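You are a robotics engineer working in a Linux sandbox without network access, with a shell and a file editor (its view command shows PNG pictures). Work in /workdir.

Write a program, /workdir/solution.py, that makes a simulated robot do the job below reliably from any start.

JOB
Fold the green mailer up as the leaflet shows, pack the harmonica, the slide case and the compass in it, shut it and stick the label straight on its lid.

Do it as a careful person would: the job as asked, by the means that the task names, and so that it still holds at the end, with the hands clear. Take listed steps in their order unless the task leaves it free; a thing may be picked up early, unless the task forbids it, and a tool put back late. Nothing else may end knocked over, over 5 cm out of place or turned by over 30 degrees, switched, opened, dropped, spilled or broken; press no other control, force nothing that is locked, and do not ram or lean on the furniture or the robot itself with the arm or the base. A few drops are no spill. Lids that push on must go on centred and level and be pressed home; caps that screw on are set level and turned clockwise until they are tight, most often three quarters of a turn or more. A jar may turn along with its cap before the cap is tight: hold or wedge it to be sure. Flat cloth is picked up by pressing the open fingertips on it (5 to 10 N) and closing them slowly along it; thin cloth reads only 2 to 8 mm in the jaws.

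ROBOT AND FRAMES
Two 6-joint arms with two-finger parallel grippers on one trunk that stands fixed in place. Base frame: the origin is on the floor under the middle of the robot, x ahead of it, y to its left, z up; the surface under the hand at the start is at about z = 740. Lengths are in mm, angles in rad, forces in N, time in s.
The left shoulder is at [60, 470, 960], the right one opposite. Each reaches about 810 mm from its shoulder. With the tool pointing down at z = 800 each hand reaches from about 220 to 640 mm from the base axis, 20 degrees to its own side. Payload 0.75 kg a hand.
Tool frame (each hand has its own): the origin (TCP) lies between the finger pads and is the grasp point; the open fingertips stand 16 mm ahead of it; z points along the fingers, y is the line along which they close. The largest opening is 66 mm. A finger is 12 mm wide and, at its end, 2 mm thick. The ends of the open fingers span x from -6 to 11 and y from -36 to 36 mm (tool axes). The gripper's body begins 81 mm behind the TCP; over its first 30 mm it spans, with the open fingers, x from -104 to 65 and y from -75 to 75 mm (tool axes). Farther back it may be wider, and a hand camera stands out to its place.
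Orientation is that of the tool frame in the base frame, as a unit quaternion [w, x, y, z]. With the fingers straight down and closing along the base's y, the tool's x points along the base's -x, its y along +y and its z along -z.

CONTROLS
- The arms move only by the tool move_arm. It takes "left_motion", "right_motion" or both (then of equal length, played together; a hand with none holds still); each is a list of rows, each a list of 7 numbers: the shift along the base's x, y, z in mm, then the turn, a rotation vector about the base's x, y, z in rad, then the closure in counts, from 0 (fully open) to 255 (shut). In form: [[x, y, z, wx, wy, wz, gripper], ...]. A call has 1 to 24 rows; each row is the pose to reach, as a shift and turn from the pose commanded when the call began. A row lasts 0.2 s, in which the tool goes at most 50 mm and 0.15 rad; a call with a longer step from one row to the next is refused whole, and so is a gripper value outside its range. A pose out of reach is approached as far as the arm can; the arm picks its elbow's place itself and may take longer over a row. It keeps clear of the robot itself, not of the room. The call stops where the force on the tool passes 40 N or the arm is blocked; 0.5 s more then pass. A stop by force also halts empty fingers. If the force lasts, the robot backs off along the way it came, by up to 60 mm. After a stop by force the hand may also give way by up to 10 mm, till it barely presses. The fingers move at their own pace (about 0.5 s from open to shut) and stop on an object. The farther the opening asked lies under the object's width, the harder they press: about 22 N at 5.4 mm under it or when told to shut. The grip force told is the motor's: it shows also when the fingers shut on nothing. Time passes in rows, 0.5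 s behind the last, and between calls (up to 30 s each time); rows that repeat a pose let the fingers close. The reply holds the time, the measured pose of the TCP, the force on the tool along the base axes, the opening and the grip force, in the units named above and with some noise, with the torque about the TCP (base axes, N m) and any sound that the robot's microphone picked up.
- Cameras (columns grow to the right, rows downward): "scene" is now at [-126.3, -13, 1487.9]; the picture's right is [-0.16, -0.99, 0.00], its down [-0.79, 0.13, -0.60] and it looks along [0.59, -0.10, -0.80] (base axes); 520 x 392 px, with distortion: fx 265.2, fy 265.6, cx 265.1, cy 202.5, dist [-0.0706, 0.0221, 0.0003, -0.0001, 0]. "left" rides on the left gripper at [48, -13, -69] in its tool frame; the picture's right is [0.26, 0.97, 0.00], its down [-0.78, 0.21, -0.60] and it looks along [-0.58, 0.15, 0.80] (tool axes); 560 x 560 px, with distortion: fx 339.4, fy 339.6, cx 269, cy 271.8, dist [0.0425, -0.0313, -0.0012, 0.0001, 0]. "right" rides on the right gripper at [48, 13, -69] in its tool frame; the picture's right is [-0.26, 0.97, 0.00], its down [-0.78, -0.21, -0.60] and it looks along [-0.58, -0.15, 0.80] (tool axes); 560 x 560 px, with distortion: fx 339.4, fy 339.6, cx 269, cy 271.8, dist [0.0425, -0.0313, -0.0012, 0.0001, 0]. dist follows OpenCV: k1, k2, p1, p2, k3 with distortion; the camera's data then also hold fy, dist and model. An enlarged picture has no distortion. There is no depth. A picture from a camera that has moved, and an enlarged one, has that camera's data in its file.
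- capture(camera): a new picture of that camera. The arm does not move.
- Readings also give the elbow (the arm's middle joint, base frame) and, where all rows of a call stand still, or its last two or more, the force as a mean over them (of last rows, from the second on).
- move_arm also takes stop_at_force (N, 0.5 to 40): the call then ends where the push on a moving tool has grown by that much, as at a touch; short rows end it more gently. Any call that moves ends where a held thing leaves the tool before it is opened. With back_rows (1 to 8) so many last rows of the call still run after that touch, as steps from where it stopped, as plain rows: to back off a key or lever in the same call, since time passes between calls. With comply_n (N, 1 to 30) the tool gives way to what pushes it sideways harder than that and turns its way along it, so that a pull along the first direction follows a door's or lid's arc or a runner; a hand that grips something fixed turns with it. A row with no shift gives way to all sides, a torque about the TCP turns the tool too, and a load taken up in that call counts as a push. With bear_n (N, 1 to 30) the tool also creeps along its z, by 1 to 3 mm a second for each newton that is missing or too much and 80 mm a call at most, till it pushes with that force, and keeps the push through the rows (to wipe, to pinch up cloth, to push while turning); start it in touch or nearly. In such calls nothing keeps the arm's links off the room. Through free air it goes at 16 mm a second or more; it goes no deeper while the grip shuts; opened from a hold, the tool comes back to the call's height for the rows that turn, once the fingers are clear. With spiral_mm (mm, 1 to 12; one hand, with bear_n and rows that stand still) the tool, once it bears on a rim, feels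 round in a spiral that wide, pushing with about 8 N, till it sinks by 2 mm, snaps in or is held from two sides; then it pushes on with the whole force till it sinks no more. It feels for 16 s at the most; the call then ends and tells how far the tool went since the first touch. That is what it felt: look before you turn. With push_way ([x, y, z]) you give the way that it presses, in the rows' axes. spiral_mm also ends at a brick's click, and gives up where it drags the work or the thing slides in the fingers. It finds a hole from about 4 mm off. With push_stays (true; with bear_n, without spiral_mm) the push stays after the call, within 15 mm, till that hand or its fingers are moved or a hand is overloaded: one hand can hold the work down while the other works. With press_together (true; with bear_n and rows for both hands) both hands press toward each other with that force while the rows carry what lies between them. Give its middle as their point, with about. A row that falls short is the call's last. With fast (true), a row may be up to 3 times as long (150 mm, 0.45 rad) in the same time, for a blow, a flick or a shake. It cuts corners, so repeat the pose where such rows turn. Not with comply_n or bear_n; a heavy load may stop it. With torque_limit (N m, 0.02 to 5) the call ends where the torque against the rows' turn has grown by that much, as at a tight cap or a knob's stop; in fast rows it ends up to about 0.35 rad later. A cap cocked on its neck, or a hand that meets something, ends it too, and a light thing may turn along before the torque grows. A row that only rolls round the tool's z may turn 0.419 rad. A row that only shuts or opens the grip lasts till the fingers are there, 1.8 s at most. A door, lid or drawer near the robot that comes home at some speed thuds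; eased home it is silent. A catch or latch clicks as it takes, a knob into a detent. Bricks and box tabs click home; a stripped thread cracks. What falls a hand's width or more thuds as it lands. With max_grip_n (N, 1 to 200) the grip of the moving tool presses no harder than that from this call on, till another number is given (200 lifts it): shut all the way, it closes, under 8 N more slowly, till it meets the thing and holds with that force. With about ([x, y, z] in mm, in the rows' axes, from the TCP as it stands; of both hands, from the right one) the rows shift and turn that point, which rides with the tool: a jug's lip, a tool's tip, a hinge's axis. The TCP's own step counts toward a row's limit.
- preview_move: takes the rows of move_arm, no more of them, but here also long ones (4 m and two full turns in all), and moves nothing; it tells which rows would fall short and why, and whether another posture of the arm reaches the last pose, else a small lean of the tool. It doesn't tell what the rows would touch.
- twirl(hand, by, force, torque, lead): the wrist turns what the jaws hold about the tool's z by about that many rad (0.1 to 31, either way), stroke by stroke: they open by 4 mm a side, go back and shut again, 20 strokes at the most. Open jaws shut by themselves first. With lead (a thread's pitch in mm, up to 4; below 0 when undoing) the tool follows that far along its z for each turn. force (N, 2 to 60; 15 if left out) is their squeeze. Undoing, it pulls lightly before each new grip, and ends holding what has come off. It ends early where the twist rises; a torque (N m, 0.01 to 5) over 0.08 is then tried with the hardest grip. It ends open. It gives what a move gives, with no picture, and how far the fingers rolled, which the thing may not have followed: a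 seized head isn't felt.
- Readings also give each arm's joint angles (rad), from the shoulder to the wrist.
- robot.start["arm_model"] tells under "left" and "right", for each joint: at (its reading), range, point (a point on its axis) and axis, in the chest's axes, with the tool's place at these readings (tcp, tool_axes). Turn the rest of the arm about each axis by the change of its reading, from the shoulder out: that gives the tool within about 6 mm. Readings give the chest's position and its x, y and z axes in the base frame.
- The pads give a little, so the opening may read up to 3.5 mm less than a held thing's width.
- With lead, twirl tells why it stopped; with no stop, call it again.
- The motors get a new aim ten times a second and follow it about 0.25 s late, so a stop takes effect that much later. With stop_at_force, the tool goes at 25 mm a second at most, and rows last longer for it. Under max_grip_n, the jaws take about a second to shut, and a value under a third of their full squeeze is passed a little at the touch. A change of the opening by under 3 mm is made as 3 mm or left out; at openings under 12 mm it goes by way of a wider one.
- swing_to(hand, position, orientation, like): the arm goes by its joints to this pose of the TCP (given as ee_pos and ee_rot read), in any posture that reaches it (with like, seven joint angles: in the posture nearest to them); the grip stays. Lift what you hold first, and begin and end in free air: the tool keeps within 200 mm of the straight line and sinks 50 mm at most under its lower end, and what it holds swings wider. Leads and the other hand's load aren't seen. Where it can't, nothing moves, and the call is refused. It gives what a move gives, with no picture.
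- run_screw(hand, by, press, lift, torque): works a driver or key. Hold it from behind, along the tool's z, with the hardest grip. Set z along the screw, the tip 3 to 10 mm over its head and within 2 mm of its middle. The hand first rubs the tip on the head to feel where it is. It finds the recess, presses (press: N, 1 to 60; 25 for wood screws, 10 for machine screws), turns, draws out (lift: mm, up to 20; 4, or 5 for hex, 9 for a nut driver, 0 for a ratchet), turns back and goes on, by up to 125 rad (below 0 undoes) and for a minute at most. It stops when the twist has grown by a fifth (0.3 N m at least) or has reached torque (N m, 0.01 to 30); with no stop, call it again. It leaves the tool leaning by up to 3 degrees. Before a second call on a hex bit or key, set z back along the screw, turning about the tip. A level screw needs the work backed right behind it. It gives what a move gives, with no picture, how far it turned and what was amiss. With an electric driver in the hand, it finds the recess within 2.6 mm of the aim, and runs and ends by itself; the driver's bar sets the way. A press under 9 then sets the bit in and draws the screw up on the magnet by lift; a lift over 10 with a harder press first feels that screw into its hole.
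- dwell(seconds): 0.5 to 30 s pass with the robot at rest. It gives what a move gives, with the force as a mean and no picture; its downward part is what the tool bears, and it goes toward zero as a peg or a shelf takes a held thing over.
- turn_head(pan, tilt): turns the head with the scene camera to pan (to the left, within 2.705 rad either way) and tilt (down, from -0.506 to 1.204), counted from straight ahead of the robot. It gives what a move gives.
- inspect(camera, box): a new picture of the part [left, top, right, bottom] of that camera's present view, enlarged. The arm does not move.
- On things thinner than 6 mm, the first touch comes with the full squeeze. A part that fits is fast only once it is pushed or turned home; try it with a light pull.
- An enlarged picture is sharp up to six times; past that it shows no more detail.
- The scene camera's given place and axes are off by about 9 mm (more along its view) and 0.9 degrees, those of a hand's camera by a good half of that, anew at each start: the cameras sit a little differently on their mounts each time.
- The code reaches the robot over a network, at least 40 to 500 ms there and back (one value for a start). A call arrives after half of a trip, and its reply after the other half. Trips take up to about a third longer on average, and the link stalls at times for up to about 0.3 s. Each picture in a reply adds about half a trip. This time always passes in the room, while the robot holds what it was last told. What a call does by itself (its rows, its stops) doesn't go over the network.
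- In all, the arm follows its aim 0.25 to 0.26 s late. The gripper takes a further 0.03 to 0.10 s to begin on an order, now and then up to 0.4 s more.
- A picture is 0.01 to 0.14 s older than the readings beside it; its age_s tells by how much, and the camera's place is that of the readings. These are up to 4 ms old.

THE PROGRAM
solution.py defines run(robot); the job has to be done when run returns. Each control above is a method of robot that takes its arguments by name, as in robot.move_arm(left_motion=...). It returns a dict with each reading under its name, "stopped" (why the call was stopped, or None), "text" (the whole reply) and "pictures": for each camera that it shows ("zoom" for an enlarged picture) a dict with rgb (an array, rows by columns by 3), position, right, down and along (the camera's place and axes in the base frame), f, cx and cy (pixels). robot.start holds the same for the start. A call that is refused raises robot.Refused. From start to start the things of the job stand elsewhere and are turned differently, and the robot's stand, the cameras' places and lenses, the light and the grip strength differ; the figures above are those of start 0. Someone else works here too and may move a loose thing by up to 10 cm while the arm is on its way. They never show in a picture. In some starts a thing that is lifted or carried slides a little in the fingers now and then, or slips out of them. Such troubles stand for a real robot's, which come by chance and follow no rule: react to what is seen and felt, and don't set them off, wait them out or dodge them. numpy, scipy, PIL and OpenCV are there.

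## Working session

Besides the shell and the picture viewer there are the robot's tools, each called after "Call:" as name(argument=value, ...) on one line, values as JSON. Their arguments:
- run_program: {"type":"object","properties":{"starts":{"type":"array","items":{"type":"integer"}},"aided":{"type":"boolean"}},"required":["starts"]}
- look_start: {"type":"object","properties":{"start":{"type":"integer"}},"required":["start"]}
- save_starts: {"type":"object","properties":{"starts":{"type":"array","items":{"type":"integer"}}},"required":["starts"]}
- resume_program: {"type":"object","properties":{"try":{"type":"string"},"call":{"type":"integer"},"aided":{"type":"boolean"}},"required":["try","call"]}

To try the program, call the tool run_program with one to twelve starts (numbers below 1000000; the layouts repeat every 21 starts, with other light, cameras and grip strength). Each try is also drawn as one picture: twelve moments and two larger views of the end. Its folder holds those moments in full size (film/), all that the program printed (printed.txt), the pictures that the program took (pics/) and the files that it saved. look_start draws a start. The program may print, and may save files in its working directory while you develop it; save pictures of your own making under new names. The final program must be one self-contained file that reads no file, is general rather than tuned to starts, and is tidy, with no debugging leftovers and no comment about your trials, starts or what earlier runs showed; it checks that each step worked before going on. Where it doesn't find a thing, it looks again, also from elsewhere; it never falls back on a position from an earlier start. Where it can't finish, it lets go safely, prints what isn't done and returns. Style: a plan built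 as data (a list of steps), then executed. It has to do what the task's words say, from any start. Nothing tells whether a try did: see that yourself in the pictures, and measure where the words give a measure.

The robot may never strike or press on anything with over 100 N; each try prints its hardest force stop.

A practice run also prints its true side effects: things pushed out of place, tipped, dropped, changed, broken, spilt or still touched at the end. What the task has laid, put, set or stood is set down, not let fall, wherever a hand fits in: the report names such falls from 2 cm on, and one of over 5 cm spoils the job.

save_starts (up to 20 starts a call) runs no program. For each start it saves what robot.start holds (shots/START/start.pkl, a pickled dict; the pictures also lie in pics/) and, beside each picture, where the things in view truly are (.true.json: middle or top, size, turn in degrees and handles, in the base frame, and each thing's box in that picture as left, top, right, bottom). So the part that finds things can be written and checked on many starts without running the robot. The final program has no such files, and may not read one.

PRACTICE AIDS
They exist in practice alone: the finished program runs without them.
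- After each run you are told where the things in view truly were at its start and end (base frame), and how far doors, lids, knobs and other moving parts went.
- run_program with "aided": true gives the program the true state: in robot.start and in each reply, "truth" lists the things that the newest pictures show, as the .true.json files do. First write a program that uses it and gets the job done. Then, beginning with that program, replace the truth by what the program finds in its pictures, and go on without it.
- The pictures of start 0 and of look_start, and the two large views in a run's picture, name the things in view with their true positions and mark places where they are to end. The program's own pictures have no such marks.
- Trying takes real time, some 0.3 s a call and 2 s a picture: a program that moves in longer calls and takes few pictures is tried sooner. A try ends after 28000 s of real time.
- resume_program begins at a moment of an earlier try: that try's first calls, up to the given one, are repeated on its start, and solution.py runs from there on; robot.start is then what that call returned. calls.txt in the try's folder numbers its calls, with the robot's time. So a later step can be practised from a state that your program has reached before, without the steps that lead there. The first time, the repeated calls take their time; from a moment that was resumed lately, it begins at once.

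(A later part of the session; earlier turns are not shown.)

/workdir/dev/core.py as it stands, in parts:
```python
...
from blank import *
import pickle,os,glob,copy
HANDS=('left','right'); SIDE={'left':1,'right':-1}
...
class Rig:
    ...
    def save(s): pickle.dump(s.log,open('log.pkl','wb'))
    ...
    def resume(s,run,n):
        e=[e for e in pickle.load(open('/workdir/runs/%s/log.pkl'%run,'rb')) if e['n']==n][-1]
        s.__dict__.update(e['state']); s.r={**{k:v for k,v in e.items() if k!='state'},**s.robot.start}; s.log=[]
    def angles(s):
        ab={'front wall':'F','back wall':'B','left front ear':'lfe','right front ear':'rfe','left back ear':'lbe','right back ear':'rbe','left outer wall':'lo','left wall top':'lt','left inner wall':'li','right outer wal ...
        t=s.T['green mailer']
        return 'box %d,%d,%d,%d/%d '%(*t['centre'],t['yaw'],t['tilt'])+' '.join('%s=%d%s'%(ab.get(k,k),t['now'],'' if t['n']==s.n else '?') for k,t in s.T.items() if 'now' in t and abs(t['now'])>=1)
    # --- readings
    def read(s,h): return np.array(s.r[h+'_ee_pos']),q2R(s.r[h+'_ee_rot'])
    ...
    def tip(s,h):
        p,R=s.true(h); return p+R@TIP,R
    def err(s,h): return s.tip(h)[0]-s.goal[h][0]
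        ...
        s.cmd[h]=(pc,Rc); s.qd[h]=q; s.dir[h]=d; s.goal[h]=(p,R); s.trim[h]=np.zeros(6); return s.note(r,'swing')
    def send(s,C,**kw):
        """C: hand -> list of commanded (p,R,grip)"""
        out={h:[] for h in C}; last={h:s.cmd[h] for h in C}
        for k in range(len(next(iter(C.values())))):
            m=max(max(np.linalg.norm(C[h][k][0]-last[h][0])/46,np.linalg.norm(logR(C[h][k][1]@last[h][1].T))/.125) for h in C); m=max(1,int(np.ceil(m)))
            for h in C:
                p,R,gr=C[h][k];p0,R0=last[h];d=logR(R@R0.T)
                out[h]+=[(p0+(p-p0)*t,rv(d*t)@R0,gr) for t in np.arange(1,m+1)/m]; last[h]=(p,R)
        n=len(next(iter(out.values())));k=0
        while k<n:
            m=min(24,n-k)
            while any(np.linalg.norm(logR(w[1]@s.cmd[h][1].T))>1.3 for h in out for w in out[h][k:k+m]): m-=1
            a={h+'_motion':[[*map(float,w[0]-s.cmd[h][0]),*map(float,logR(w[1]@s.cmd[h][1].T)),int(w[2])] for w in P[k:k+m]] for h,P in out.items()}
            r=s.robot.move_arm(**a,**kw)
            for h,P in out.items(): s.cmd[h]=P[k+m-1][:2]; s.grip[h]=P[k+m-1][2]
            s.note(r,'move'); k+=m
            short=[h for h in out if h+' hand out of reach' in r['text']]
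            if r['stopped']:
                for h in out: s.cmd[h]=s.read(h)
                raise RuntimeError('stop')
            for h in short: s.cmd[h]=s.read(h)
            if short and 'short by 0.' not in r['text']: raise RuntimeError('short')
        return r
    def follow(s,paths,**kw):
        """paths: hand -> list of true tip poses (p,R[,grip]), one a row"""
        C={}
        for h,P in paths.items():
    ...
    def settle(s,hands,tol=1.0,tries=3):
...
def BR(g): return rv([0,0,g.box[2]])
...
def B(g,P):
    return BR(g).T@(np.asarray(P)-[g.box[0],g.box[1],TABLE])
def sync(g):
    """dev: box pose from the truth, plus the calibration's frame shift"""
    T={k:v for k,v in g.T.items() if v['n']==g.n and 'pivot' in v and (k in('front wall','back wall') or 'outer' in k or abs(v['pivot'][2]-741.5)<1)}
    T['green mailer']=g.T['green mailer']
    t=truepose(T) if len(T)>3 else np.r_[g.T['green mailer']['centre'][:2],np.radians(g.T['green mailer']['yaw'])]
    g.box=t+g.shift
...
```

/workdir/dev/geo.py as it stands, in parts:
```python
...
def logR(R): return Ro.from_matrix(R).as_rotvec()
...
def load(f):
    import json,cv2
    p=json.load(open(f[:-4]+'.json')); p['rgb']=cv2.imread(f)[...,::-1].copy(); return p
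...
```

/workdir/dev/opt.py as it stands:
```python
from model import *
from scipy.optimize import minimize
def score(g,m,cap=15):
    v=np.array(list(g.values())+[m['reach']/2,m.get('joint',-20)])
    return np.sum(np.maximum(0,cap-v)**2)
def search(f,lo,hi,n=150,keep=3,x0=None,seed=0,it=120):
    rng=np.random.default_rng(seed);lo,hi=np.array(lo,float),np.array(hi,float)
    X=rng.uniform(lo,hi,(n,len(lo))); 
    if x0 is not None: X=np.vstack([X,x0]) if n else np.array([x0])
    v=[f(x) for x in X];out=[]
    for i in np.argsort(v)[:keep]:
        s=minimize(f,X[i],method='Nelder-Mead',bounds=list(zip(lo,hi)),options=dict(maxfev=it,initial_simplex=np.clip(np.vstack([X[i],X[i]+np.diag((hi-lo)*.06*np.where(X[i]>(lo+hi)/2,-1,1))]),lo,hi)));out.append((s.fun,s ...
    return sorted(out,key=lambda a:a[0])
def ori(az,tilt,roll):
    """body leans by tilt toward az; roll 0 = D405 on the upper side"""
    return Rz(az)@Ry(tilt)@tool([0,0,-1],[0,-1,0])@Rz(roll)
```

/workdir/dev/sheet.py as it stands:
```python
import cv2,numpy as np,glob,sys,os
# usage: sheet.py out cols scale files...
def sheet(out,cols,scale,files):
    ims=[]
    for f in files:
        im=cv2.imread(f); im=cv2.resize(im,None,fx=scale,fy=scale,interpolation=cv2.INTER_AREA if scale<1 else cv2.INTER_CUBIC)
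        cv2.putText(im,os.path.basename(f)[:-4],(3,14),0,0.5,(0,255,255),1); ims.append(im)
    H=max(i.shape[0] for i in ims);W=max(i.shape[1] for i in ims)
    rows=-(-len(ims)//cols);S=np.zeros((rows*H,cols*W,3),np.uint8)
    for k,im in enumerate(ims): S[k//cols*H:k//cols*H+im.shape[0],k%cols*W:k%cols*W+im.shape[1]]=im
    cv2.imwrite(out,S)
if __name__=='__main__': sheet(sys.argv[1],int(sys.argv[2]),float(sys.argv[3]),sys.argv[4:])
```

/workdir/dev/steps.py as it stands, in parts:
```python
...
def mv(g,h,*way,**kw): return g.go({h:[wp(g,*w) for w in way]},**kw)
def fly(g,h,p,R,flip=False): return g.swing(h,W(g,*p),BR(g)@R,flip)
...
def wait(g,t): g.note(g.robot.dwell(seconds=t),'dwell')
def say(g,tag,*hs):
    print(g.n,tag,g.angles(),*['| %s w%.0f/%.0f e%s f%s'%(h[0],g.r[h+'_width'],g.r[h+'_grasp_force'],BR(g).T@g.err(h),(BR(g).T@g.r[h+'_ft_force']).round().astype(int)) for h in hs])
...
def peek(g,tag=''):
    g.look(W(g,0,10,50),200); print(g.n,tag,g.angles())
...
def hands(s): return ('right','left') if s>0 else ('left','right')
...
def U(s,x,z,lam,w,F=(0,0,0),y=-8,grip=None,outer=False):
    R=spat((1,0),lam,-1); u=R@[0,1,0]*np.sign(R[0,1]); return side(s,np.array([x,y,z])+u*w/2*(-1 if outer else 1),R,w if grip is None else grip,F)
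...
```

Call:
resume_program(try="035_start11", call=213, aided=true)

```text
start 11: the program ran to its end; ended at 767 s after 30 calls; force stops 0; side effects: ml box is still touched; ml box right side is still touched; ml box right roll is still touched; ml box right inner is still touched; picture: runs/036_start11/film.png
truly, at the start (base frame, mm): green mailer middle [356.0, -4.0, 741.0], turned -90.0 degrees; harmonica middle [379.0, -297.0, 757.0], turned 5.0 degrees; green mailer inside top [360.0, -4.0, 743.0], turned -90.0 degrees; slide case middle [365.0, -468.0, 756.0], turned 6.0 degrees; compass middle [402.0, -382.0, 756.0], turned -18.0 degrees; label middle [367.0, 372.0, 815.0], turned -97.0 degrees; green mailer front wall middle [271.0, -4.0, 741.0], turned to 0.0 degrees (shut 90.0, open 0.0); green mailer left front ear middle [272.0, 116.0, 741.0], turned to -0.0 degrees (shut 90.0, open 0.0); green mailer left outer wall middle [357.0, 123.0, 741.0], turned to -0.0 degrees (shut 90.0, open 0.0); green mailer right front ear middle [271.0, -123.0, 741.0], turned to -0.0 degrees (shut 90.0, open 0.0); green mailer back wall middle [442.0, -5.0, 741.0], turned to -0.0 degrees (shut 90.0, open 0.0); green mailer right outer wall middle [355.0, -132.0, 741.0], turned to -0.0 degrees (shut 90.0, open 0.0); green mailer left wall top middle [357.0, 156.0, 741.0], turned to 0.0 degrees (shut 90.0, open 0.0); green mailer left back ear middle [441.0, 115.0, 741.0], turned to 0.0 degrees (shut 90.0, open 0.0); green mailer right wall top middle [355.0, -164.0, 741.0], turned to 0.0 degrees (shut 90.0, open 0.0); green mailer left inner wall middle [357.0, 187.0, 741.0], turned to 0.0 degrees (shut 90.0, open 0.0)
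truly, at the end (base frame, mm): green mailer middle [378.0, 32.0, 741.0], turned -90.0 degrees; harmonica middle [378.0, -297.0, 757.0], turned 5.0 degrees; green mailer inside top [382.0, 32.0, 743.0], turned -90.0 degrees; slide case middle [365.0, -468.0, 756.0], turned 6.0 degrees; compass middle [402.0, -382.0, 756.0], turned -18.0 degrees; label middle [367.0, 372.0, 815.0], turned -97.0 degrees; green mailer right wall top middle [379.0, -67.0, 801.0], turned to 74.1 degrees (shut 90.0, open 0.0); green mailer right inner wall middle [378.0, -36.0, 793.0], turned to 36.7 degrees (shut 90.0, open 0.0); green mailer right outer wall middle [379.0, -68.0, 771.0], turned to 86.0 degrees (shut 90.0, open 0.0); green mailer right front ear middle [343.0, -63.0, 772.0], turned to 88.7 degrees (shut 90.0, open 0.0); green mailer right back ear middle [416.0, -63.0, 773.0], turned to 88.5 degrees (shut 90.0, open 0.0); green mailer front wall middle [317.0, 32.0, 770.0], turned to 81.9 degrees (shut 90.0, open 0.0); green mailer back wall middle [440.0, 33.0, 770.0], turned to 79.5 degrees (shut 90.0, open 0.0); green mailer left front ear middle [341.0, 132.0, 772.0], turned to 78.7 degrees (shut 90.0, open 0.0); green mailer left back ear middle [415.0, 133.0, 773.0], turned to 76.9 degrees (shut 90.0, open 0.0); green mailer right lid wing middle [458.0, -75.0, 853.0], turned to -1.3 degrees (shut 90.0, open 0.0)
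truly, parts that move: green mailer front wall turns from 90 (shut) to 0 (open) degrees: 0 at the start, 0 to 86 on the way, 81.9 at the end; green mailer left front ear turns from 90 (shut) to 0 (open) degrees: -0 at the start, -0 to 93.8 on the way, 78.7 at the end; green mailer left outer wall turns from 90 (shut) to 0 (open) degrees: -0 at the start, -0 to 0.2 on the way, 0.1 at the end; green mailer right front ear turns from 90 (shut) to 0 (open) degrees: -0 at the start, -0 to 89 on the way, 88.7 at the end; green mailer back wall turns from 90 (shut) to 0 (open) degrees: -0 at the start, -0 to 89.2 on the way, 79.5 at the end; green mailer right outer wall turns from 90 (shut) to 0 (open) degrees: -0 at the start, -0 to 87.7 on the way, 86 at the end; green mailer left wall top turns from 90 (shut) to 0 (open) degrees: 0 at the start, 0 to 0.1 on the way, 0 at the end; green mailer left back ear turns from 90 (shut) to 0 (open) degrees: 0 at the start, 0 to 93.3 on the way, 76.9 at the end
219 edge box 370,20,741,-91/0 F=84 lfe=78 rfe=80 B=79 lbe=77 lw=-1? rbe=80? rw=-1? | r w66/1 e[-1.2  0.2 -0. ] f[12 -5  6]
221 lift box 370,20,741,-91/0 F=84 lfe=78 rfe=80 B=79 ro=11 lbe=77 rt=39 ri=15 lw=-1? rbe=80? rw=-1 | r w66/0 e[ 0.7 -2.5 -3.7] f[ 7 -4  1]
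223 pre box 370,20,741,-91/0 F=84 lfe=78 rfe=80 B=79 ro=25 lbe=77 rt=69 ri=15 lw=-1? rbe=80 rw=-1
226 pre off box 370,20,741,-91/0 F=84 lfe=78 rfe=80? B=79 ro=25? lbe=77 rt=38 ri=5 lw=-1? rbe=80? rw=-1
229 a box 370,20,741,-91/0 F=84 lfe=78 rfe=80 B=79 ro=23 lbe=77 rt=68 ri=11 lw=-1? rbe=80 rw=-1?
231 b box 374,26,741,-91/0 F=84 lfe=78 rfe=80 B=79 ro=26 lbe=76 rt=86 ri=12 lw=-1? rbe=80 rw=-1?
233 c box 378,33,741,-90/0 F=81 lfe=78 rfe=88 B=77 ro=85 lbe=76 rt=47 ri=5 lw=-1? rbe=88? rw=-1
235 35 box 378,32,741,-90/0 F=81 lfe=78 rfe=88 B=77 ro=85 lbe=76 rt=53 ri=5 lw=-1? rbe=88? rw=-1
237 15 box 378,32,741,-90/0 F=81 lfe=78 rfe=89 B=78 ro=87 lbe=76 rt=67 ri=9 lw=-1? rbe=88? rw=-1
237  box 378,32,741,-90/0 F=81 lfe=78 rfe=89 B=78 ro=87 lbe=76 rt=67 ri=9 lw=-1? rbe=88? rw=-1 | r w46/0 e[-11.6  12.7  28.9] f[ 7 -3 19]
239 0 box 378,32,741,-90/0 F=81 lfe=78 rfe=88 B=79 ro=84 lbe=76 rt=76 ri=22 lw=-1? rbe=88? rw=-1
239  box 378,32,741,-90/0 F=81 lfe=78 rfe=88 B=79 ro=84 lbe=76 rt=76 ri=22 lw=-1? rbe=88? rw=-1 | r w33/3 e[-8.7 13.6 29.3] f[14 -3 22]
241 w22 box 378,32,741,-90/0 F=81 lfe=78 rfe=88 B=79 ro=85 lbe=76 rt=75 ri=26 lw=-1? rbe=88? rw=-1
241  box 378,32,741,-90/0 F=81 lfe=78 rfe=88 B=79 ro=85 lbe=76 rt=75 ri=26 lw=-1? rbe=88? rw=-1 | r w24/3 e[-9.5 12.5 30.1] f[-6  9 13]
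243 shut box 378,32,741,-90/0 F=81 lfe=78 rfe=88 B=79 ro=86 lbe=76 rt=74 ri=36 lw=-1? rbe=88? rw=-1
243  box 378,32,741,-90/0 F=81 lfe=78 rfe=88 B=79 ro=86 lbe=76 rt=74 ri=36 lw=-1? rbe=88? rw=-1 | r w15/14 e[-12.7  12.3  30. ] f[-6  8 13]
```

```bash
cd /workdir; python dev/sheet.py pics/a.png 4 0.6 runs/036_start11/pics/*_zoom.png
```

```text
(no output)
```

View /workdir/pics/a.png

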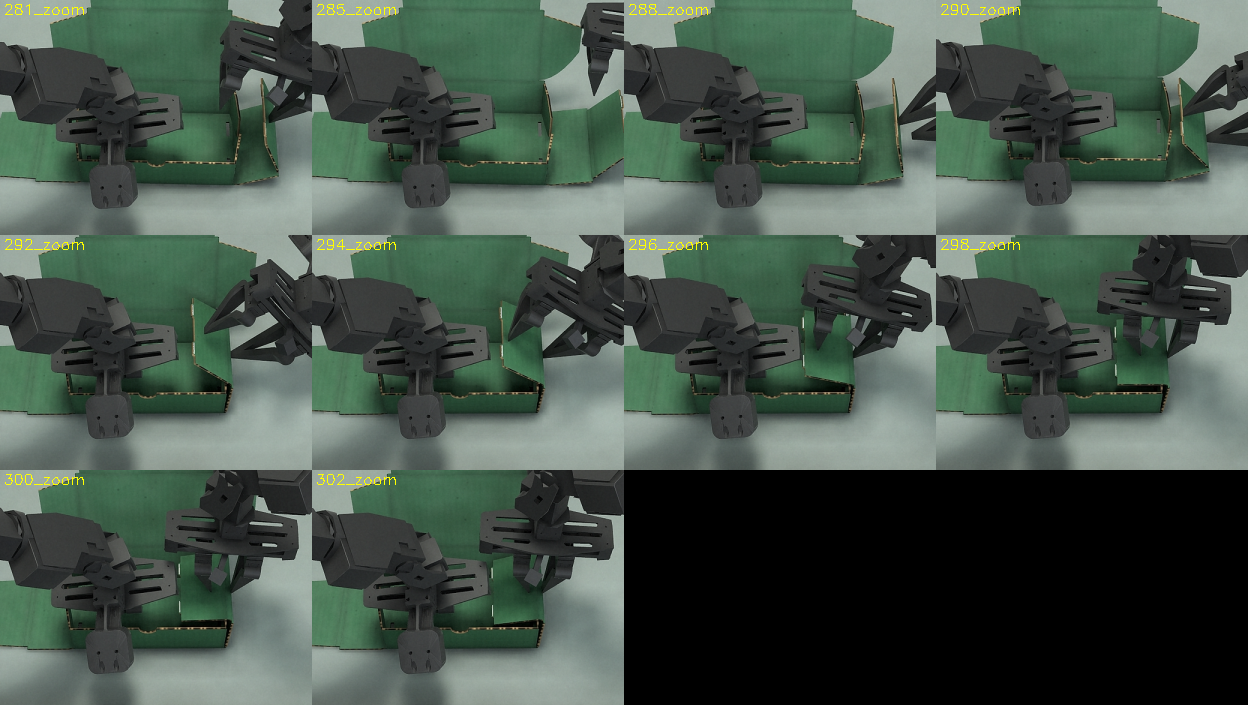

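```bash
cd /workdir; cat > dev/lg.py <<'E'
"""lg.py run a b [hand]: log of calls"""
import sys; sys.path.insert(0,'/workdir/dev')
from steps import *
run,a,b=sys.argv[1],int(sys.argv[2]),int(sys.argv[3]); hs=sys.argv[4:] or ['right']
for e in pickle.load(open('/workdir/runs/%s/log.pkl'%run,'rb')):
    if a<=e['n']<=b and e['tag'] in('move','dwell'):
        g=Rig.__new__(Rig); g.__dict__.update(e['state']); g.r=e
        print(e['n'],'%.0f'%e['time'],*['| %s goal%s e%s f%s w%.0f/%.0f rot%s'%(h[0],B(g,g.goal[h][0]).round(),BR(g).T@g.err(h),(BR(g).T@g.r[h+'_ft_force']).round().astype(int),e[h+'_width'],e[h+'_grasp_force'],np.degrees(BR(g).T@logR(g.tip(h)[1]@g.goal[h][1].T))) for h in hs])
E
python dev/lg.py 036_start11 220 243 right left | cut -c1-220
```

```text
220 727 | r goal[147.   0.  64.] e[13.7 -2.8 -8.3] f[ 9 -4  1] w66/0 rot[-0.2 -0.3  0.4] | l goal[-24.   8.   5.] e[-3.1 -3.1 -0.3] f[-2 -3 23] w0/2 rot[-0.1  0.1  0.1]
221 729 | r goal[147.   0.  64.] e[ 0.7 -2.5 -3.7] f[ 7 -4  1] w66/0 rot[-0.2 -0.5  0.3] | l goal[-24.   8.   5.] e[-3.1 -3.1 -0.3] f[-2 -3 23] w0/2 rot[-0.1  0.1  0.1]
222 732 | r goal[109.   0.  82.] e[-1.4 -2.  -0.3] f[-2  5  0] w66/0 rot[-0.  -0.1  0.2] | l goal[-24.   8.   5.] e[-3.1 -3.1 -0.3] f[-2 -3 24] w0/2 rot[-0.1  0.1  0.1]
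224 738 | r goal[109.   0.  82.] e[-1. -2.  0.] f[-2  4 -1] w66/0 rot[ 0.1 -0.   0.3] | l goal[-24.   8.   5.] e[-3.  -3.  -0.2] f[-2 -2 23] w0/2 rot[-0.1  0.1  0.1]
225 741 | r goal[183.   0. 116.] e[-1.1  0.5 -0.8] f[ 0 -1 -5] w66/0 rot[ 0.2 -0.  -0.1] | l goal[-24.   8.   5.] e[-3.  -3.1 -0.3] f[-4 -3 20] w0/2 rot[-0.4  0.3  0.3]
227 744 | r goal[225.  -8.  30.] e[0.2 2.2 0.4] f[ 2 -4  3] w0/14 rot[ 0.1 -0.3 -0.2] | l goal[-24.   8.   5.] e[-2.9 -2.9 -0.3] f[-2 -1 25] w0/2 rot[-0.4  0.3  0.4]
228 747 | r goal[157.  -8.  55.] e[-0.6  1.2  0.4] f[ 5 -4  2] w35/0 rot[ 0.2 -0.3  0.2] | l goal[-24.   8.   5.] e[-3.  -2.9 -0.3] f[-3 -2 25] w0/2 rot[-0.4  0.3  0.4]
230 751 | r goal[115.  -8.  57.] e[13.   7.4 -3.5] f[28 -8 12] w62/2 rot[-0.1 -0.8 -1.3] | l goal[-24.   8.   5.] e[-7.3 -0.4 -0.4] f[-8 -2 30] w0/2 rot[-0.4  0.8  0.6]
232 753 | r goal[83. -8. 58.] e[-7.3 11.8 26.4] f[ 5  1 11] w59/0 rot[ 2.1  2.6 -1.1] | l goal[-24.   8.   5.] e[-11.    2.1  -0.3] f[-11  -3  30] w0/2 rot[-0.4  1.   0.9]
234 756 | r goal[78. -8. 50.] e[-7.8 12.6 26.3] f[ 7 -2 17] w54/0 rot[ 1.8  2.6 -1.2] | l goal[-24.   8.   5.] e[-11.    2.   -0.3] f[-9 -1 27] w0/3 rot[-0.4  1.   0.9]
236 759 | r goal[79. -8. 38.] e[-11.6  12.7  28.9] f[ 7 -3 19] w46/0 rot[ 2.   3.2 -0.8] | l goal[-24.   8.   5.] e[-10.9   2.1  -0.3] f[-9 -2 29] w0/2 rot[-0.4  1.   0.9]
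238 762 | r goal[84. -8. 31.] e[-8.7 13.6 29.3] f[14 -3 22] w33/3 rot[ 1.9  3.4 -2.8] | l goal[-24.   8.   5.] e[-11.    2.1  -0.3] f[-11  -2  28] w0/2 rot[-0.4  1.   0.9]
240 764 | r goal[89. -8. 30.] e[-9.5 12.5 30.1] f[-6  9 13] w24/3 rot[ 2.8  3.3 -0.9] | l goal[-24.   8.   5.] e[-10.8   2.   -0.3] f[-12  -3  31] w0/2 rot[-0.4  1.   0.9]
242 767 | r goal[95. -8. 30.] e[-12.7  12.3  30. ] f[-6  8 13] w15/14 rot[ 2.9  3.3 -0.1] | l goal[-24.   8.   5.] e[-10.7   2.   -0.2] f[-9 -3 27] w0/2 rot[-0.4  1.   0.9]
```

```bash
cd /workdir; python dev/sheet.py pics/a.png 3 1.0 runs/036_start11/pics/{290,292,294,296,298,302}_zoom.png
```

```text
(no output)
```

View /workdir/pics/a.png

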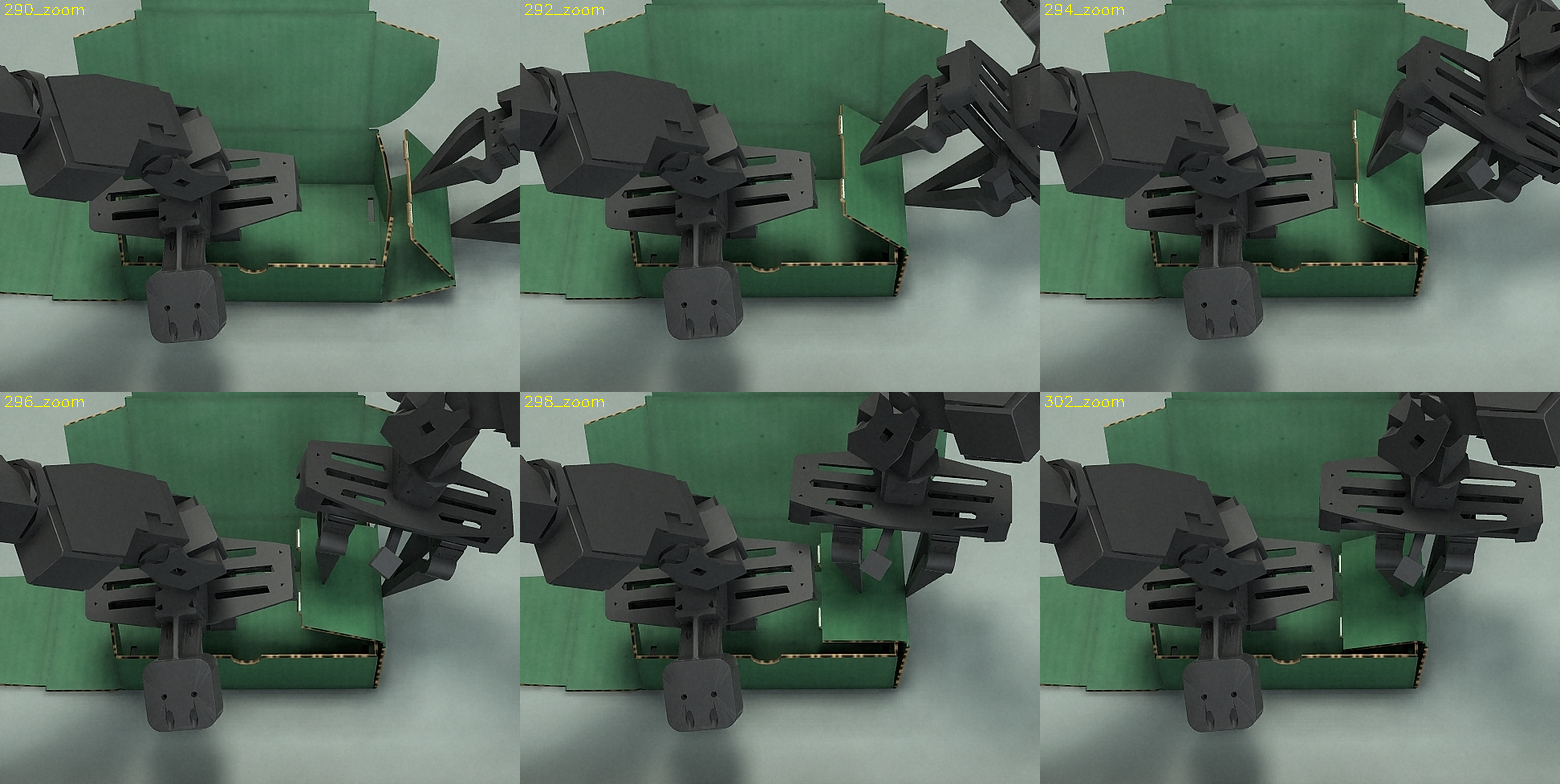

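```bash
cd /workdir
cat >> dev/steps.py <<'E'
def sweep(g,s):
    h=hands(s)[0]
    def O(ro,ph,d=64.3,dn=-1,fr=0,ft=0,lam=10,w=66,dz=0):
        a,t=np.radians([ro,ro+ph]); e=np.array([np.cos(t),0,np.sin(t)]); n=np.array([-np.sin(t),0,np.cos(t)])
        p=np.array([98.2+58*np.cos(a),0,1.4+58*np.sin(a)+dz])+d*e+dn*n
        return U(s,p[0],p[2],lam,w,-fr*e+ft*n,y=0,outer=True)
    fly(g,h,*O(0,0,72,dz=70)[:2]); mv(g,h,O(0,0,72,dz=50),O(0,0,69,dz=5),v=25); g.settle([h])
    mv(g,h,O(0,0,67,ft=-3),O(0,0,fr=6,ft=-3),v=2.5); say(g,'edge',h)
    mv(g,h,O(1,3,fr=5,ft=1),O(3,11,fr=5,ft=1),O(6,20,fr=5,ft=1),O(10,30,fr=4,ft=1),O(15,38,fr=4,ft=1),v=5); peek(g,'15/38')
    mv(g,h,O(22,45,62,-2,3,2),O(30,52,60,-2,1,2,12,55),O(39,58,58,-2,0,2,14,45),v=6); peek(g,'39/58')
    mv(g,h,O(48,64,57,-2,0,2,16,35),O(62,72,56,-2,0,2,20,25),O(76,76,55,-2,0,2,25,20),v=7); peek(g,'76/76'); say(g,'',h); wait(g,8)
    mv(g,h,O(60,60,55,-3,0,0,25,20),O(42,42,55,-5,0,0,25,20),O(36,30,55,-20,0,0,30,20),v=14); peek(g,'off')
def roll2(g,s):
    h=hands(s)[0]; I=(-2,0,0)
    def L(x,z,lam,w,F=I,grip=None): return U(s,x,z,lam,w,F,grip=grip,outer=True)
    mv(g,h,L(215,70,45,50,(0,0,0)),L(205,25,56,66,(0,0,0)),v=20); sync(g)
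    mv(g,h,L(150,25,58,66),L(120,26,58,66),v=9); peek(g,'b')
    mv(g,h,L(101,28,54,64),v=6); peek(g,'c')
    mv(g,h,L(101,30,35,58),v=5,w=.06); peek(g,'35')
    mv(g,h,L(101,31,25,52),L(101,32,15,45),v=4,w=.05); peek(g,'15'); say(g,'',h)
    mv(g,h,L(101,32,7,39),L(101,31,0,33),v=4,w=.05); peek(g,'0'); say(g,'',h)
    mv(g,h,L(100,30,0,22),v=2); peek(g,'w22'); say(g,'',h)
    mv(g,h,L(100,30,0,10,grip=0),v=2,hold=3,max_grip_n=15); peek(g,'shut'); say(g,'',h)
E
cat > solution.py <<'E'
import sys; sys.path.insert(0,'/workdir/dev')
from steps import *
def run(robot):
    g=Rig(robot); g.resume('035_start11',213)
    try:
        sync(g); sweep(g,1); roll2(g,1)
    finally: g.save()
E
python - <<'E'
import re
s=open('/workdir/dev/core.py').read()
s=s.replace("""'%s=%d%s'%(ab.get(k,k),t['now'],'' if t['n']==s.n else '?') for k,t in s.T.items() if 'now' in t and abs(t['now'])>=1)""","""'%s=%d'%(ab.get(k,k),round(t['now'])) for k,t in s.T.items() if 'now' in t and abs(t['now'])>=2 and t['n']==s.n and k not in getattr(s,'mute',()))""")
open('/workdir/dev/core.py','w').write(s)
E
python dev/dry.py
```

```text
dry done
```

Call:
resume_program(try="035_start11", call=213, aided=true)

```text
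start 11: the program ran to its end; ended at 767 s after 30 calls; force stops 0; side effects: ml box is still touched; ml box right front ear is still touched; ml box right side is still touched; ml box lid is still touched; ml box right inner is still touched; picture: runs/037_start11/film.png
truly, at the start (base frame, mm): green mailer middle [356.0, -4.0, 741.0], turned -90.0 degrees; harmonica middle [379.0, -297.0, 757.0], turned 5.0 degrees; green mailer inside top [360.0, -4.0, 743.0], turned -90.0 degrees; slide case middle [365.0, -468.0, 756.0], turned 6.0 degrees; compass middle [402.0, -382.0, 756.0], turned -18.0 degrees; label middle [367.0, 372.0, 815.0], turned -97.0 degrees; green mailer front wall middle [271.0, -4.0, 741.0], turned to 0.0 degrees (shut 90.0, open 0.0); green mailer left front ear middle [272.0, 116.0, 741.0], turned to -0.0 degrees (shut 90.0, open 0.0); green mailer left outer wall middle [357.0, 123.0, 741.0], turned to -0.0 degrees (shut 90.0, open 0.0); green mailer right front ear middle [271.0, -123.0, 741.0], turned to -0.0 degrees (shut 90.0, open 0.0); green mailer back wall middle [442.0, -5.0, 741.0], turned to -0.0 degrees (shut 90.0, open 0.0); green mailer right outer wall middle [355.0, -132.0, 741.0], turned to -0.0 degrees (shut 90.0, open 0.0); green mailer left wall top middle [357.0, 156.0, 741.0], turned to 0.0 degrees (shut 90.0, open 0.0); green mailer left back ear middle [441.0, 115.0, 741.0], turned to 0.0 degrees (shut 90.0, open 0.0); green mailer right wall top middle [355.0, -164.0, 741.0], turned to 0.0 degrees (shut 90.0, open 0.0); green mailer left inner wall middle [357.0, 187.0, 741.0], turned to 0.0 degrees (shut 90.0, open 0.0)
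truly, at the end (base frame, mm): green mailer middle [375.0, 22.0, 741.0], turned -88.0 degrees; harmonica middle [378.0, -297.0, 757.0], turned 5.0 degrees; green mailer inside top [379.0, 22.0, 743.0], turned -88.0 degrees; slide case middle [365.0, -468.0, 756.0], turned 6.0 degrees; compass middle [402.0, -382.0, 756.0], turned -18.0 degrees; label middle [367.0, 372.0, 815.0], turned -97.0 degrees; green mailer right wall top middle [378.0, -76.0, 803.0], turned to 5.8 degrees (shut 90.0, open 0.0); green mailer right outer wall middle [378.0, -76.0, 771.0], turned to 90.0 degrees (shut 90.0, open 0.0); green mailer right inner wall middle [378.0, -74.0, 835.0], turned to -1.2 degrees (shut 90.0, open 0.0); green mailer right front ear middle [341.0, -75.0, 773.0], turned to 89.5 degrees (shut 90.0, open 0.0); green mailer front wall middle [313.0, 20.0, 770.0], turned to 79.7 degrees (shut 90.0, open 0.0); green mailer back wall middle [437.0, 24.0, 770.0], turned to 78.2 degrees (shut 90.0, open 0.0); green mailer left front ear middle [334.0, 120.0, 773.0], turned to 78.9 degrees (shut 90.0, open 0.0); green mailer left back ear middle [410.0, 123.0, 774.0], turned to 77.0 degrees (shut 90.0, open 0.0); green mailer left outer wall middle [370.0, 149.0, 742.0], turned to 0.0 degrees (shut 90.0, open 0.0); green mailer right lid wing middle [458.0, -84.0, 853.0], turned to 0.4 degrees (shut 90.0, open 0.0)
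truly, parts that move: green mailer front wall turns from 90 (shut) to 0 (open) degrees: 0 at the start, 0 to 84.9 on the way, 79.7 at the end; green mailer left front ear turns from 90 (shut) to 0 (open) degrees: -0 at the start, -0 to 78.9 on the way, 78.9 at the end; green mailer left outer wall turns from 90 (shut) to 0 (open) degrees: -0 at the start, -0 to -0 on the way, 0 at the end; green mailer right front ear turns from 90 (shut) to 0 (open) degrees: -0 at the start, -0 to 97.4 on the way, 89.5 at the end; green mailer back wall turns from 90 (shut) to 0 (open) degrees: -0 at the start, -0 to 79.6 on the way, 78.2 at the end; green mailer right outer wall turns from 90 (shut) to 0 (open) degrees: -0 at the start, -0 to 91.5 on the way, 90 at the end; green mailer left wall top turns from 90 (shut) to 0 (open) degrees: 0 at the start, 0 to 0 on the way, 0 at the end; green mailer left back ear turns from 90 (shut) to 0 (open) degrees: 0 at the start, 0 to 77 on the way, 77 at the end
219 edge box 370,20,741,-91/0 F=85 lfe=79 rfe=80 B=80 rbe=80 | r w66/0 e[-1.5 -1.7 -0. ] f[13 -7  7]
221 15/38 box 370,20,741,-91/0 F=85 lfe=79 rfe=80 B=80 ro=16 lbe=77 rt=25 ri=15 rbe=80
223 39/58 box 370,20,741,-91/0 F=85 lfe=79 rfe=80 B=80 ro=40 lbe=77 rt=46 ri=14 rbe=80
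225 76/76 box 370,20,741,-91/0 F=82 lfe=79 rfe=86 B=78 ro=73 lbe=77 rt=71 ri=11 rbe=85
225  box 370,20,741,-91/0 F=82 lfe=79 rfe=86 B=78 ro=73 lbe=77 rt=71 ri=11 rbe=85 | r w21/0 e[-0.6  0.2  0.6] f[-1  0  3]
228 off box 370,20,741,-91/0 F=82 lfe=79 B=78 ro=31 lbe=77 rt=36 rbe=81
231 b box 370,20,741,-91/0 F=82 lfe=79 rfe=80 B=78 ro=52 lbe=77 rt=36 rbe=81
233 c box 370,20,741,-91/0 F=80 lfe=79 rfe=89 B=77 ro=89 lbe=77 rt=-4 ri=-2 rbe=89
235 35 box 370,20,741,-91/0 F=80 lfe=79 rfe=91 B=77 ro=91 lbe=77 rt=8 rbe=91
237 15 box 370,20,741,-91/0 F=80 lfe=79 rfe=88 B=77 ro=84 lbe=77 rt=8 rbe=88
237  box 370,20,741,-91/0 F=80 lfe=79 rfe=88 B=77 ro=84 lbe=77 rt=8 rbe=88 | r w47/1 e[1.8 4.8 2.8] f[11 -5  4]
239 0 box 374,22,741,-88/0 F=80 lfe=79 rfe=87 B=76 ro=79 lbe=77 rt=8 rbe=86
239  box 374,22,741,-88/0 F=80 lfe=79 rfe=87 B=76 ro=79 lbe=77 rt=8 rbe=86 | r w33/0 e[ 7.2 18.8  9.4] f[19 -2  9]
241 w22 box 375,22,741,-88/0 F=80 lfe=79 rfe=88 B=78 ro=82 lbe=77 rt=8 rbe=87
241  box 375,22,741,-88/0 F=80 lfe=79 rfe=88 B=78 ro=82 lbe=77 rt=8 rbe=87 | r w22/1 e[ 5.4 15.1 11. ] f[1 9 3]
243 shut box 375,22,741,-88/0 F=80 lfe=79 rfe=90 B=78 ro=90 lbe=77 rt=6 rbe=90
243  box 375,22,741,-88/0 F=80 lfe=79 rfe=90 B=78 ro=90 lbe=77 rt=6 rbe=90 | r w5/15 e[ 0.9 13.2 11.3] f[-3  9 -1]
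```

```bash
cd /workdir; python - <<'E'
s=open('/workdir/dev/steps.py').read()
s=s.replace("""    mv(g,h,L(215,70,45,50,(0,0,0)),L(205,25,56,66,(0,0,0)),v=20); sync(g)
    mv(g,h,L(150,25,58,66),L(120,26,58,66),v=9); peek(g,'b')
""","""    mv(g,h,U(s,215,80,45,30),U(s,205,65,54,64),v=20); sync(g)
    mv(g,h,U(s,165,68,55,66,I),U(s,135,78,56,66,I),U(s,105,82,56,66,I),v=9); peek(g,'b')
""")
open('/workdir/dev/steps.py','w').write(s)
E
cat > solution.py <<'E'
import sys; sys.path.insert(0,'/workdir/dev')
from steps import *
def run(robot):
    g=Rig(robot); g.resume('037_start11',228); g.mute=('left front ear','left back ear')
    try:
        roll2(g,1)
    finally: g.save()
E
python dev/dry.py
```

```text
dry done
```

Call:
resume_program(try="037_start11", call=228, aided=true)

```text
start 11: the program crashed; ended at 761 s after 8 calls; force stops 0; side effects: ml box is still touched; ml box right side is still touched; ml box right inner is still touched; picture: runs/038_start11/film.png
truly, at the start (base frame, mm): green mailer middle [356.0, -4.0, 741.0], turned -90.0 degrees; harmonica middle [379.0, -297.0, 757.0], turned 5.0 degrees; green mailer inside top [360.0, -4.0, 743.0], turned -90.0 degrees; slide case middle [365.0, -468.0, 756.0], turned 6.0 degrees; compass middle [402.0, -382.0, 756.0], turned -18.0 degrees; label middle [367.0, 372.0, 815.0], turned -97.0 degrees; green mailer front wall middle [271.0, -4.0, 741.0], turned to 0.0 degrees (shut 90.0, open 0.0); green mailer left front ear middle [272.0, 116.0, 741.0], turned to -0.0 degrees (shut 90.0, open 0.0); green mailer left outer wall middle [357.0, 123.0, 741.0], turned to -0.0 degrees (shut 90.0, open 0.0); green mailer right front ear middle [271.0, -123.0, 741.0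], turned to -0.0 degrees (shut 90.0, open 0.0); green mailer back wall middle [442.0, -5.0, 741.0], turned to -0.0 degrees (shut 90.0, open 0.0); green mailer right outer wall middle [355.0, -132.0, 741.0], turned to -0.0 degrees (shut 90.0, open 0.0); green mailer left wall top middle [357.0, 156.0, 741.0], turned to 0.0 degrees (shut 90.0, open 0.0); green mailer left back ear middle [441.0, 115.0, 741.0], turned to 0.0 degrees (shut 90.0, open 0.0); green mailer right wall top middle [355.0, -164.0, 741.0], turned to 0.0 degrees (shut 90.0, open 0.0); green mailer left inner wall middle [357.0, 187.0, 741.0], turned to 0.0 degrees (shut 90.0, open 0.0)
truly, at the end (base frame, mm): green mailer middle [370.0, 20.0, 741.0], turned -91.0 degrees; harmonica middle [378.0, -297.0, 757.0], turned 5.0 degrees; green mailer inside top [374.0, 20.0, 743.0], turned -91.0 degrees; slide case middle [365.0, -468.0, 756.0], turned 6.0 degrees; compass middle [402.0, -382.0, 756.0], turned -18.0 degrees; label middle [367.0, 372.0, 815.0], turned -97.0 degrees; green mailer right wall top middle [368.0, -74.0, 801.0], turned to 66.1 degrees (shut 90.0, open 0.0); green mailer right inner wall middle [369.0, -45.0, 790.0], turned to 47.6 degrees (shut 90.0, open 0.0); green mailer right outer wall middle [368.0, -78.0, 771.0], turned to 91.6 degrees (shut 90.0, open 0.0); green mailer right front ear middle [332.0, -71.0, 773.0], turned to 98.8 degrees (shut 90.0, open 0.0); green mailer right back ear middle [406.0, -72.0, 773.0], turned to 99.3 degrees (shut 90.0, open 0.0); green mailer front wall middle [309.0, 21.0, 770.0], turned to 80.7 degrees (shut 90.0, open 0.0); green mailer back wall middle [433.0, 18.0, 770.0], turned to 78.7 degrees (shut 90.0, open 0.0); green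 mailer left front ear middle [336.0, 120.0, 773.0], turned to 78.9 degrees (shut 90.0, open 0.0); green mailer left back ear middle [411.0, 119.0, 773.0], turned to 77.0 degrees (shut 90.0, open 0.0); green mailer left outer wall middle [373.0, 147.0, 742.0], turned to 0.0 degrees (shut 90.0, open 0.0)
truly, parts that move: green mailer front wall turns from 90 (shut) to 0 (open) degrees: 0 at the start, 0 to 84.9 on the way, 80.7 at the end; green mailer left front ear turns from 90 (shut) to 0 (open) degrees: -0 at the start, -0 to 78.9 on the way, 78.9 at the end; green mailer left outer wall turns from 90 (shut) to 0 (open) degrees: -0 at the start, -0 to -0 on the way, 0 at the end; green mailer right front ear turns from 90 (shut) to 0 (open) degrees: -0 at the start, -0 to 98.8 on the way, 98.8 at the end; green mailer back wall turns from 90 (shut) to 0 (open) degrees: -0 at the start, -0 to 79.6 on the way, 78.7 at the end; green mailer right outer wall turns from 90 (shut) to 0 (open) degrees: -0 at the start, -0 to 91.6 on the way, 91.6 at the end; green mailer left wall top turns from 90 (shut) to 0 (open) degrees: 0 at the start, 0 to 0 on the way, 0 at the end; green mailer left back ear turns from 90 (shut) to 0 (open) degrees: 0 at the start, 0 to 77 on the way, 77 at the end
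231 b box 370,20,741,-91/0 F=80 rfe=84 B=78 ro=69 rt=52 ri=2 rbe=83
233 c box 370,20,741,-91/0 F=80 rfe=90 B=77 ro=89 rt=60 ri=5 rbe=92
235 35 box 370,20,741,-91/0 F=81 rfe=97 B=78 ro=91 rt=69 ri=14 rbe=100
  [236] stopped in row 8 (right hand): the held thing left the tool; the commanded pose is now the measured one
Traceback (most recent call last):
  File "solution.py", line 6, in run
    roll2(g,1)
    ~~~~~^^^^^
  File "/workdir/dev/steps.py", line 196, in roll2
    mv(g,h,L(101,31,25,52),L(101,32,15,45),v=4,w=.05); peek(g,'15'); say(g,'',h)
    ~~^^^^^^^^^^^^^^^^^^^^^^^^^^^^^^^^^^^^^^^^^^^^^^^
  File "/workdir/dev/steps.py", line 7, in mv
    def mv(g,h,*way,**kw): return g.go({h:[wp(g,*w) for w in way]},**kw)
                                  ~~~~^^^^^^^^^^^^^^^^^^^^^^^^^^^^^^^^^^
  File "/workdir/dev/core.py", line 120, in go
    return s.follow(P,**kw)
           ~~~~~~~~^^^^^^^^
  File "/workdir/dev/core.py", line 107, in follow
    return s.send(C,**kw)
           ~~~~~~^^^^^^^^
  File "/workdir/dev/core.py", line 90, in send
    raise RuntimeError('stop')
RuntimeError: stop
```

```bash
cd /workdir; python dev/lg.py 038_start11 229 237 right left | cut -c1-220; python - <<'E'
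import pickle
L=pickle.load(open('/workdir/runs/038_start11/log.pkl','rb'))
print(L[-1]['stopped']); print(L[-1]['text'])
E
```

```text
229 748 | r goal[224.  -8.  39.] e[ 2.2 -0.3  1.2] f[ 0 -3  3] w64/0 rot[ 0.3 -0.5  0.3] | l goal[-24.   8.   5.] e[-2.9 -2.9 -0.3] f[-1 -2 25] w0/2 rot[-0.3  0.2  0.3]
230 751 | r goal[123.  -8.  55.] e[-0.1  1.3  0.3] f[ 3 -5  4] w64/0 rot[ 0.2 -0.2  0.3] | l goal[-24.   8.   5.] e[-2.9 -2.9 -0.3] f[-2 -2 25] w0/2 rot[-0.3  0.2  0.3]
232 754 | r goal[82. -8. 54.] e[ 0.   1.4 -0.9] f[ 7 -5  4] w65/1 rot[ 0.2 -0.1  0.1] | l goal[-24.   8.   5.] e[-2.9 -3.  -0.3] f[-2 -2 24] w0/2 rot[-0.4  0.3  0.3]
234 757 | r goal[77. -8. 47.] e[-1.1  2.8  3.5] f[ 8 -3  1] w58/1 rot[0.3 0.4 0.1] | l goal[-24.   8.   5.] e[-2.9 -2.9 -0.3] f[-2 -1 25] w0/2 rot[-0.3  0.1  0.3]
236 760 | r goal[79. -8. 38.] e[-0.8  2.7  4.1] f[ 1 -1  3] w44/1 rot[ 0.4  0.5 -0.5] | l goal[-24.   8.   5.] e[-2.9 -2.9 -0.1] f[-2 -3  7] w0/2 rot[-0.1  0.3  0.2]
stopped in row 8 (right hand): the held thing left the tool; the commanded pose is now the measured one
time: 760.4
left_ee_pos: [367.9, 48.0, 758.8]
left_ee_rot: [0.087, 0.985, 0.002, 0.149]
left_ft_force: [-2.9, 1.9, 6.6]
left_moment: [-0.1, 0.02, -0.07]
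left_width: 0.0
left_grasp_force: 2.2
left_joint angles: [1.0, 0.705, 0.0, 1.609, -0.312, 0.536, -1.892]
left_elbow: [190.0, 268.0, 1149.9]
right_ee_pos: [365.5, -61.2, 799.3]
right_ee_rot: [0.004, 0.019, 0.989, 0.145]
right_ft_force: [-1.1, -0.8, 2.8]
right_moment: [0.03, -0.08, -0.01]
right_width: 44.0
right_grasp_force: 0.7
right_joint angles: [0.859, 0.621, 0.0, 1.588, 0.274, 0.721, 0.709]
right_elbow: [206.0, -300.9, 1169.1]
right joints allow a turn about the tool's z of: [2.269, -3.665]
chest position: [-0.2, 0.1, 959.9]
chest axes: [[1.0, 0.0, 0.0003], [0.0, 1.0, 0.0], [-0.0003, 0.0, 1.0]]
head pan, tilt: [-0.002, 0.949]
stopped in row 8 (right hand): the held thing left the tool; the commanded pose is now the measured one
```

```bash
cd /workdir
python - <<'E'
s=open('/workdir/dev/core.py').read()
s=s.replace("""            if r['stopped']:
                for h in out: s.cmd[h]=s.read(h)
                raise RuntimeError('stop')
""","""            if r['stopped']:
                row=int(re.search(r'row (\\d+)',r['text']).group(1))
                rest={h:P[k-m+row-1:] for h,P in out.items()}
                for h in HANDS:
                    if h not in rest: rest[h]=[(*s.cmd[h],s.grip[h])]*(n-k+m-row+1)
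                    s.cmd[h]=s.read(h)
                if 'left the tool' in r['stopped'] and again<3 and not getattr(s,'carry',0): return s.send(rest,again+1,**kw)
                raise RuntimeError('stop')
""").replace("def send(s,C,**kw):","def send(s,C,again=0,**kw):").replace("import pickle,os,glob,copy","import pickle,os,glob,copy,re")
open('/workdir/dev/core.py','w').write(s)
E
```

```text
(no output)
```

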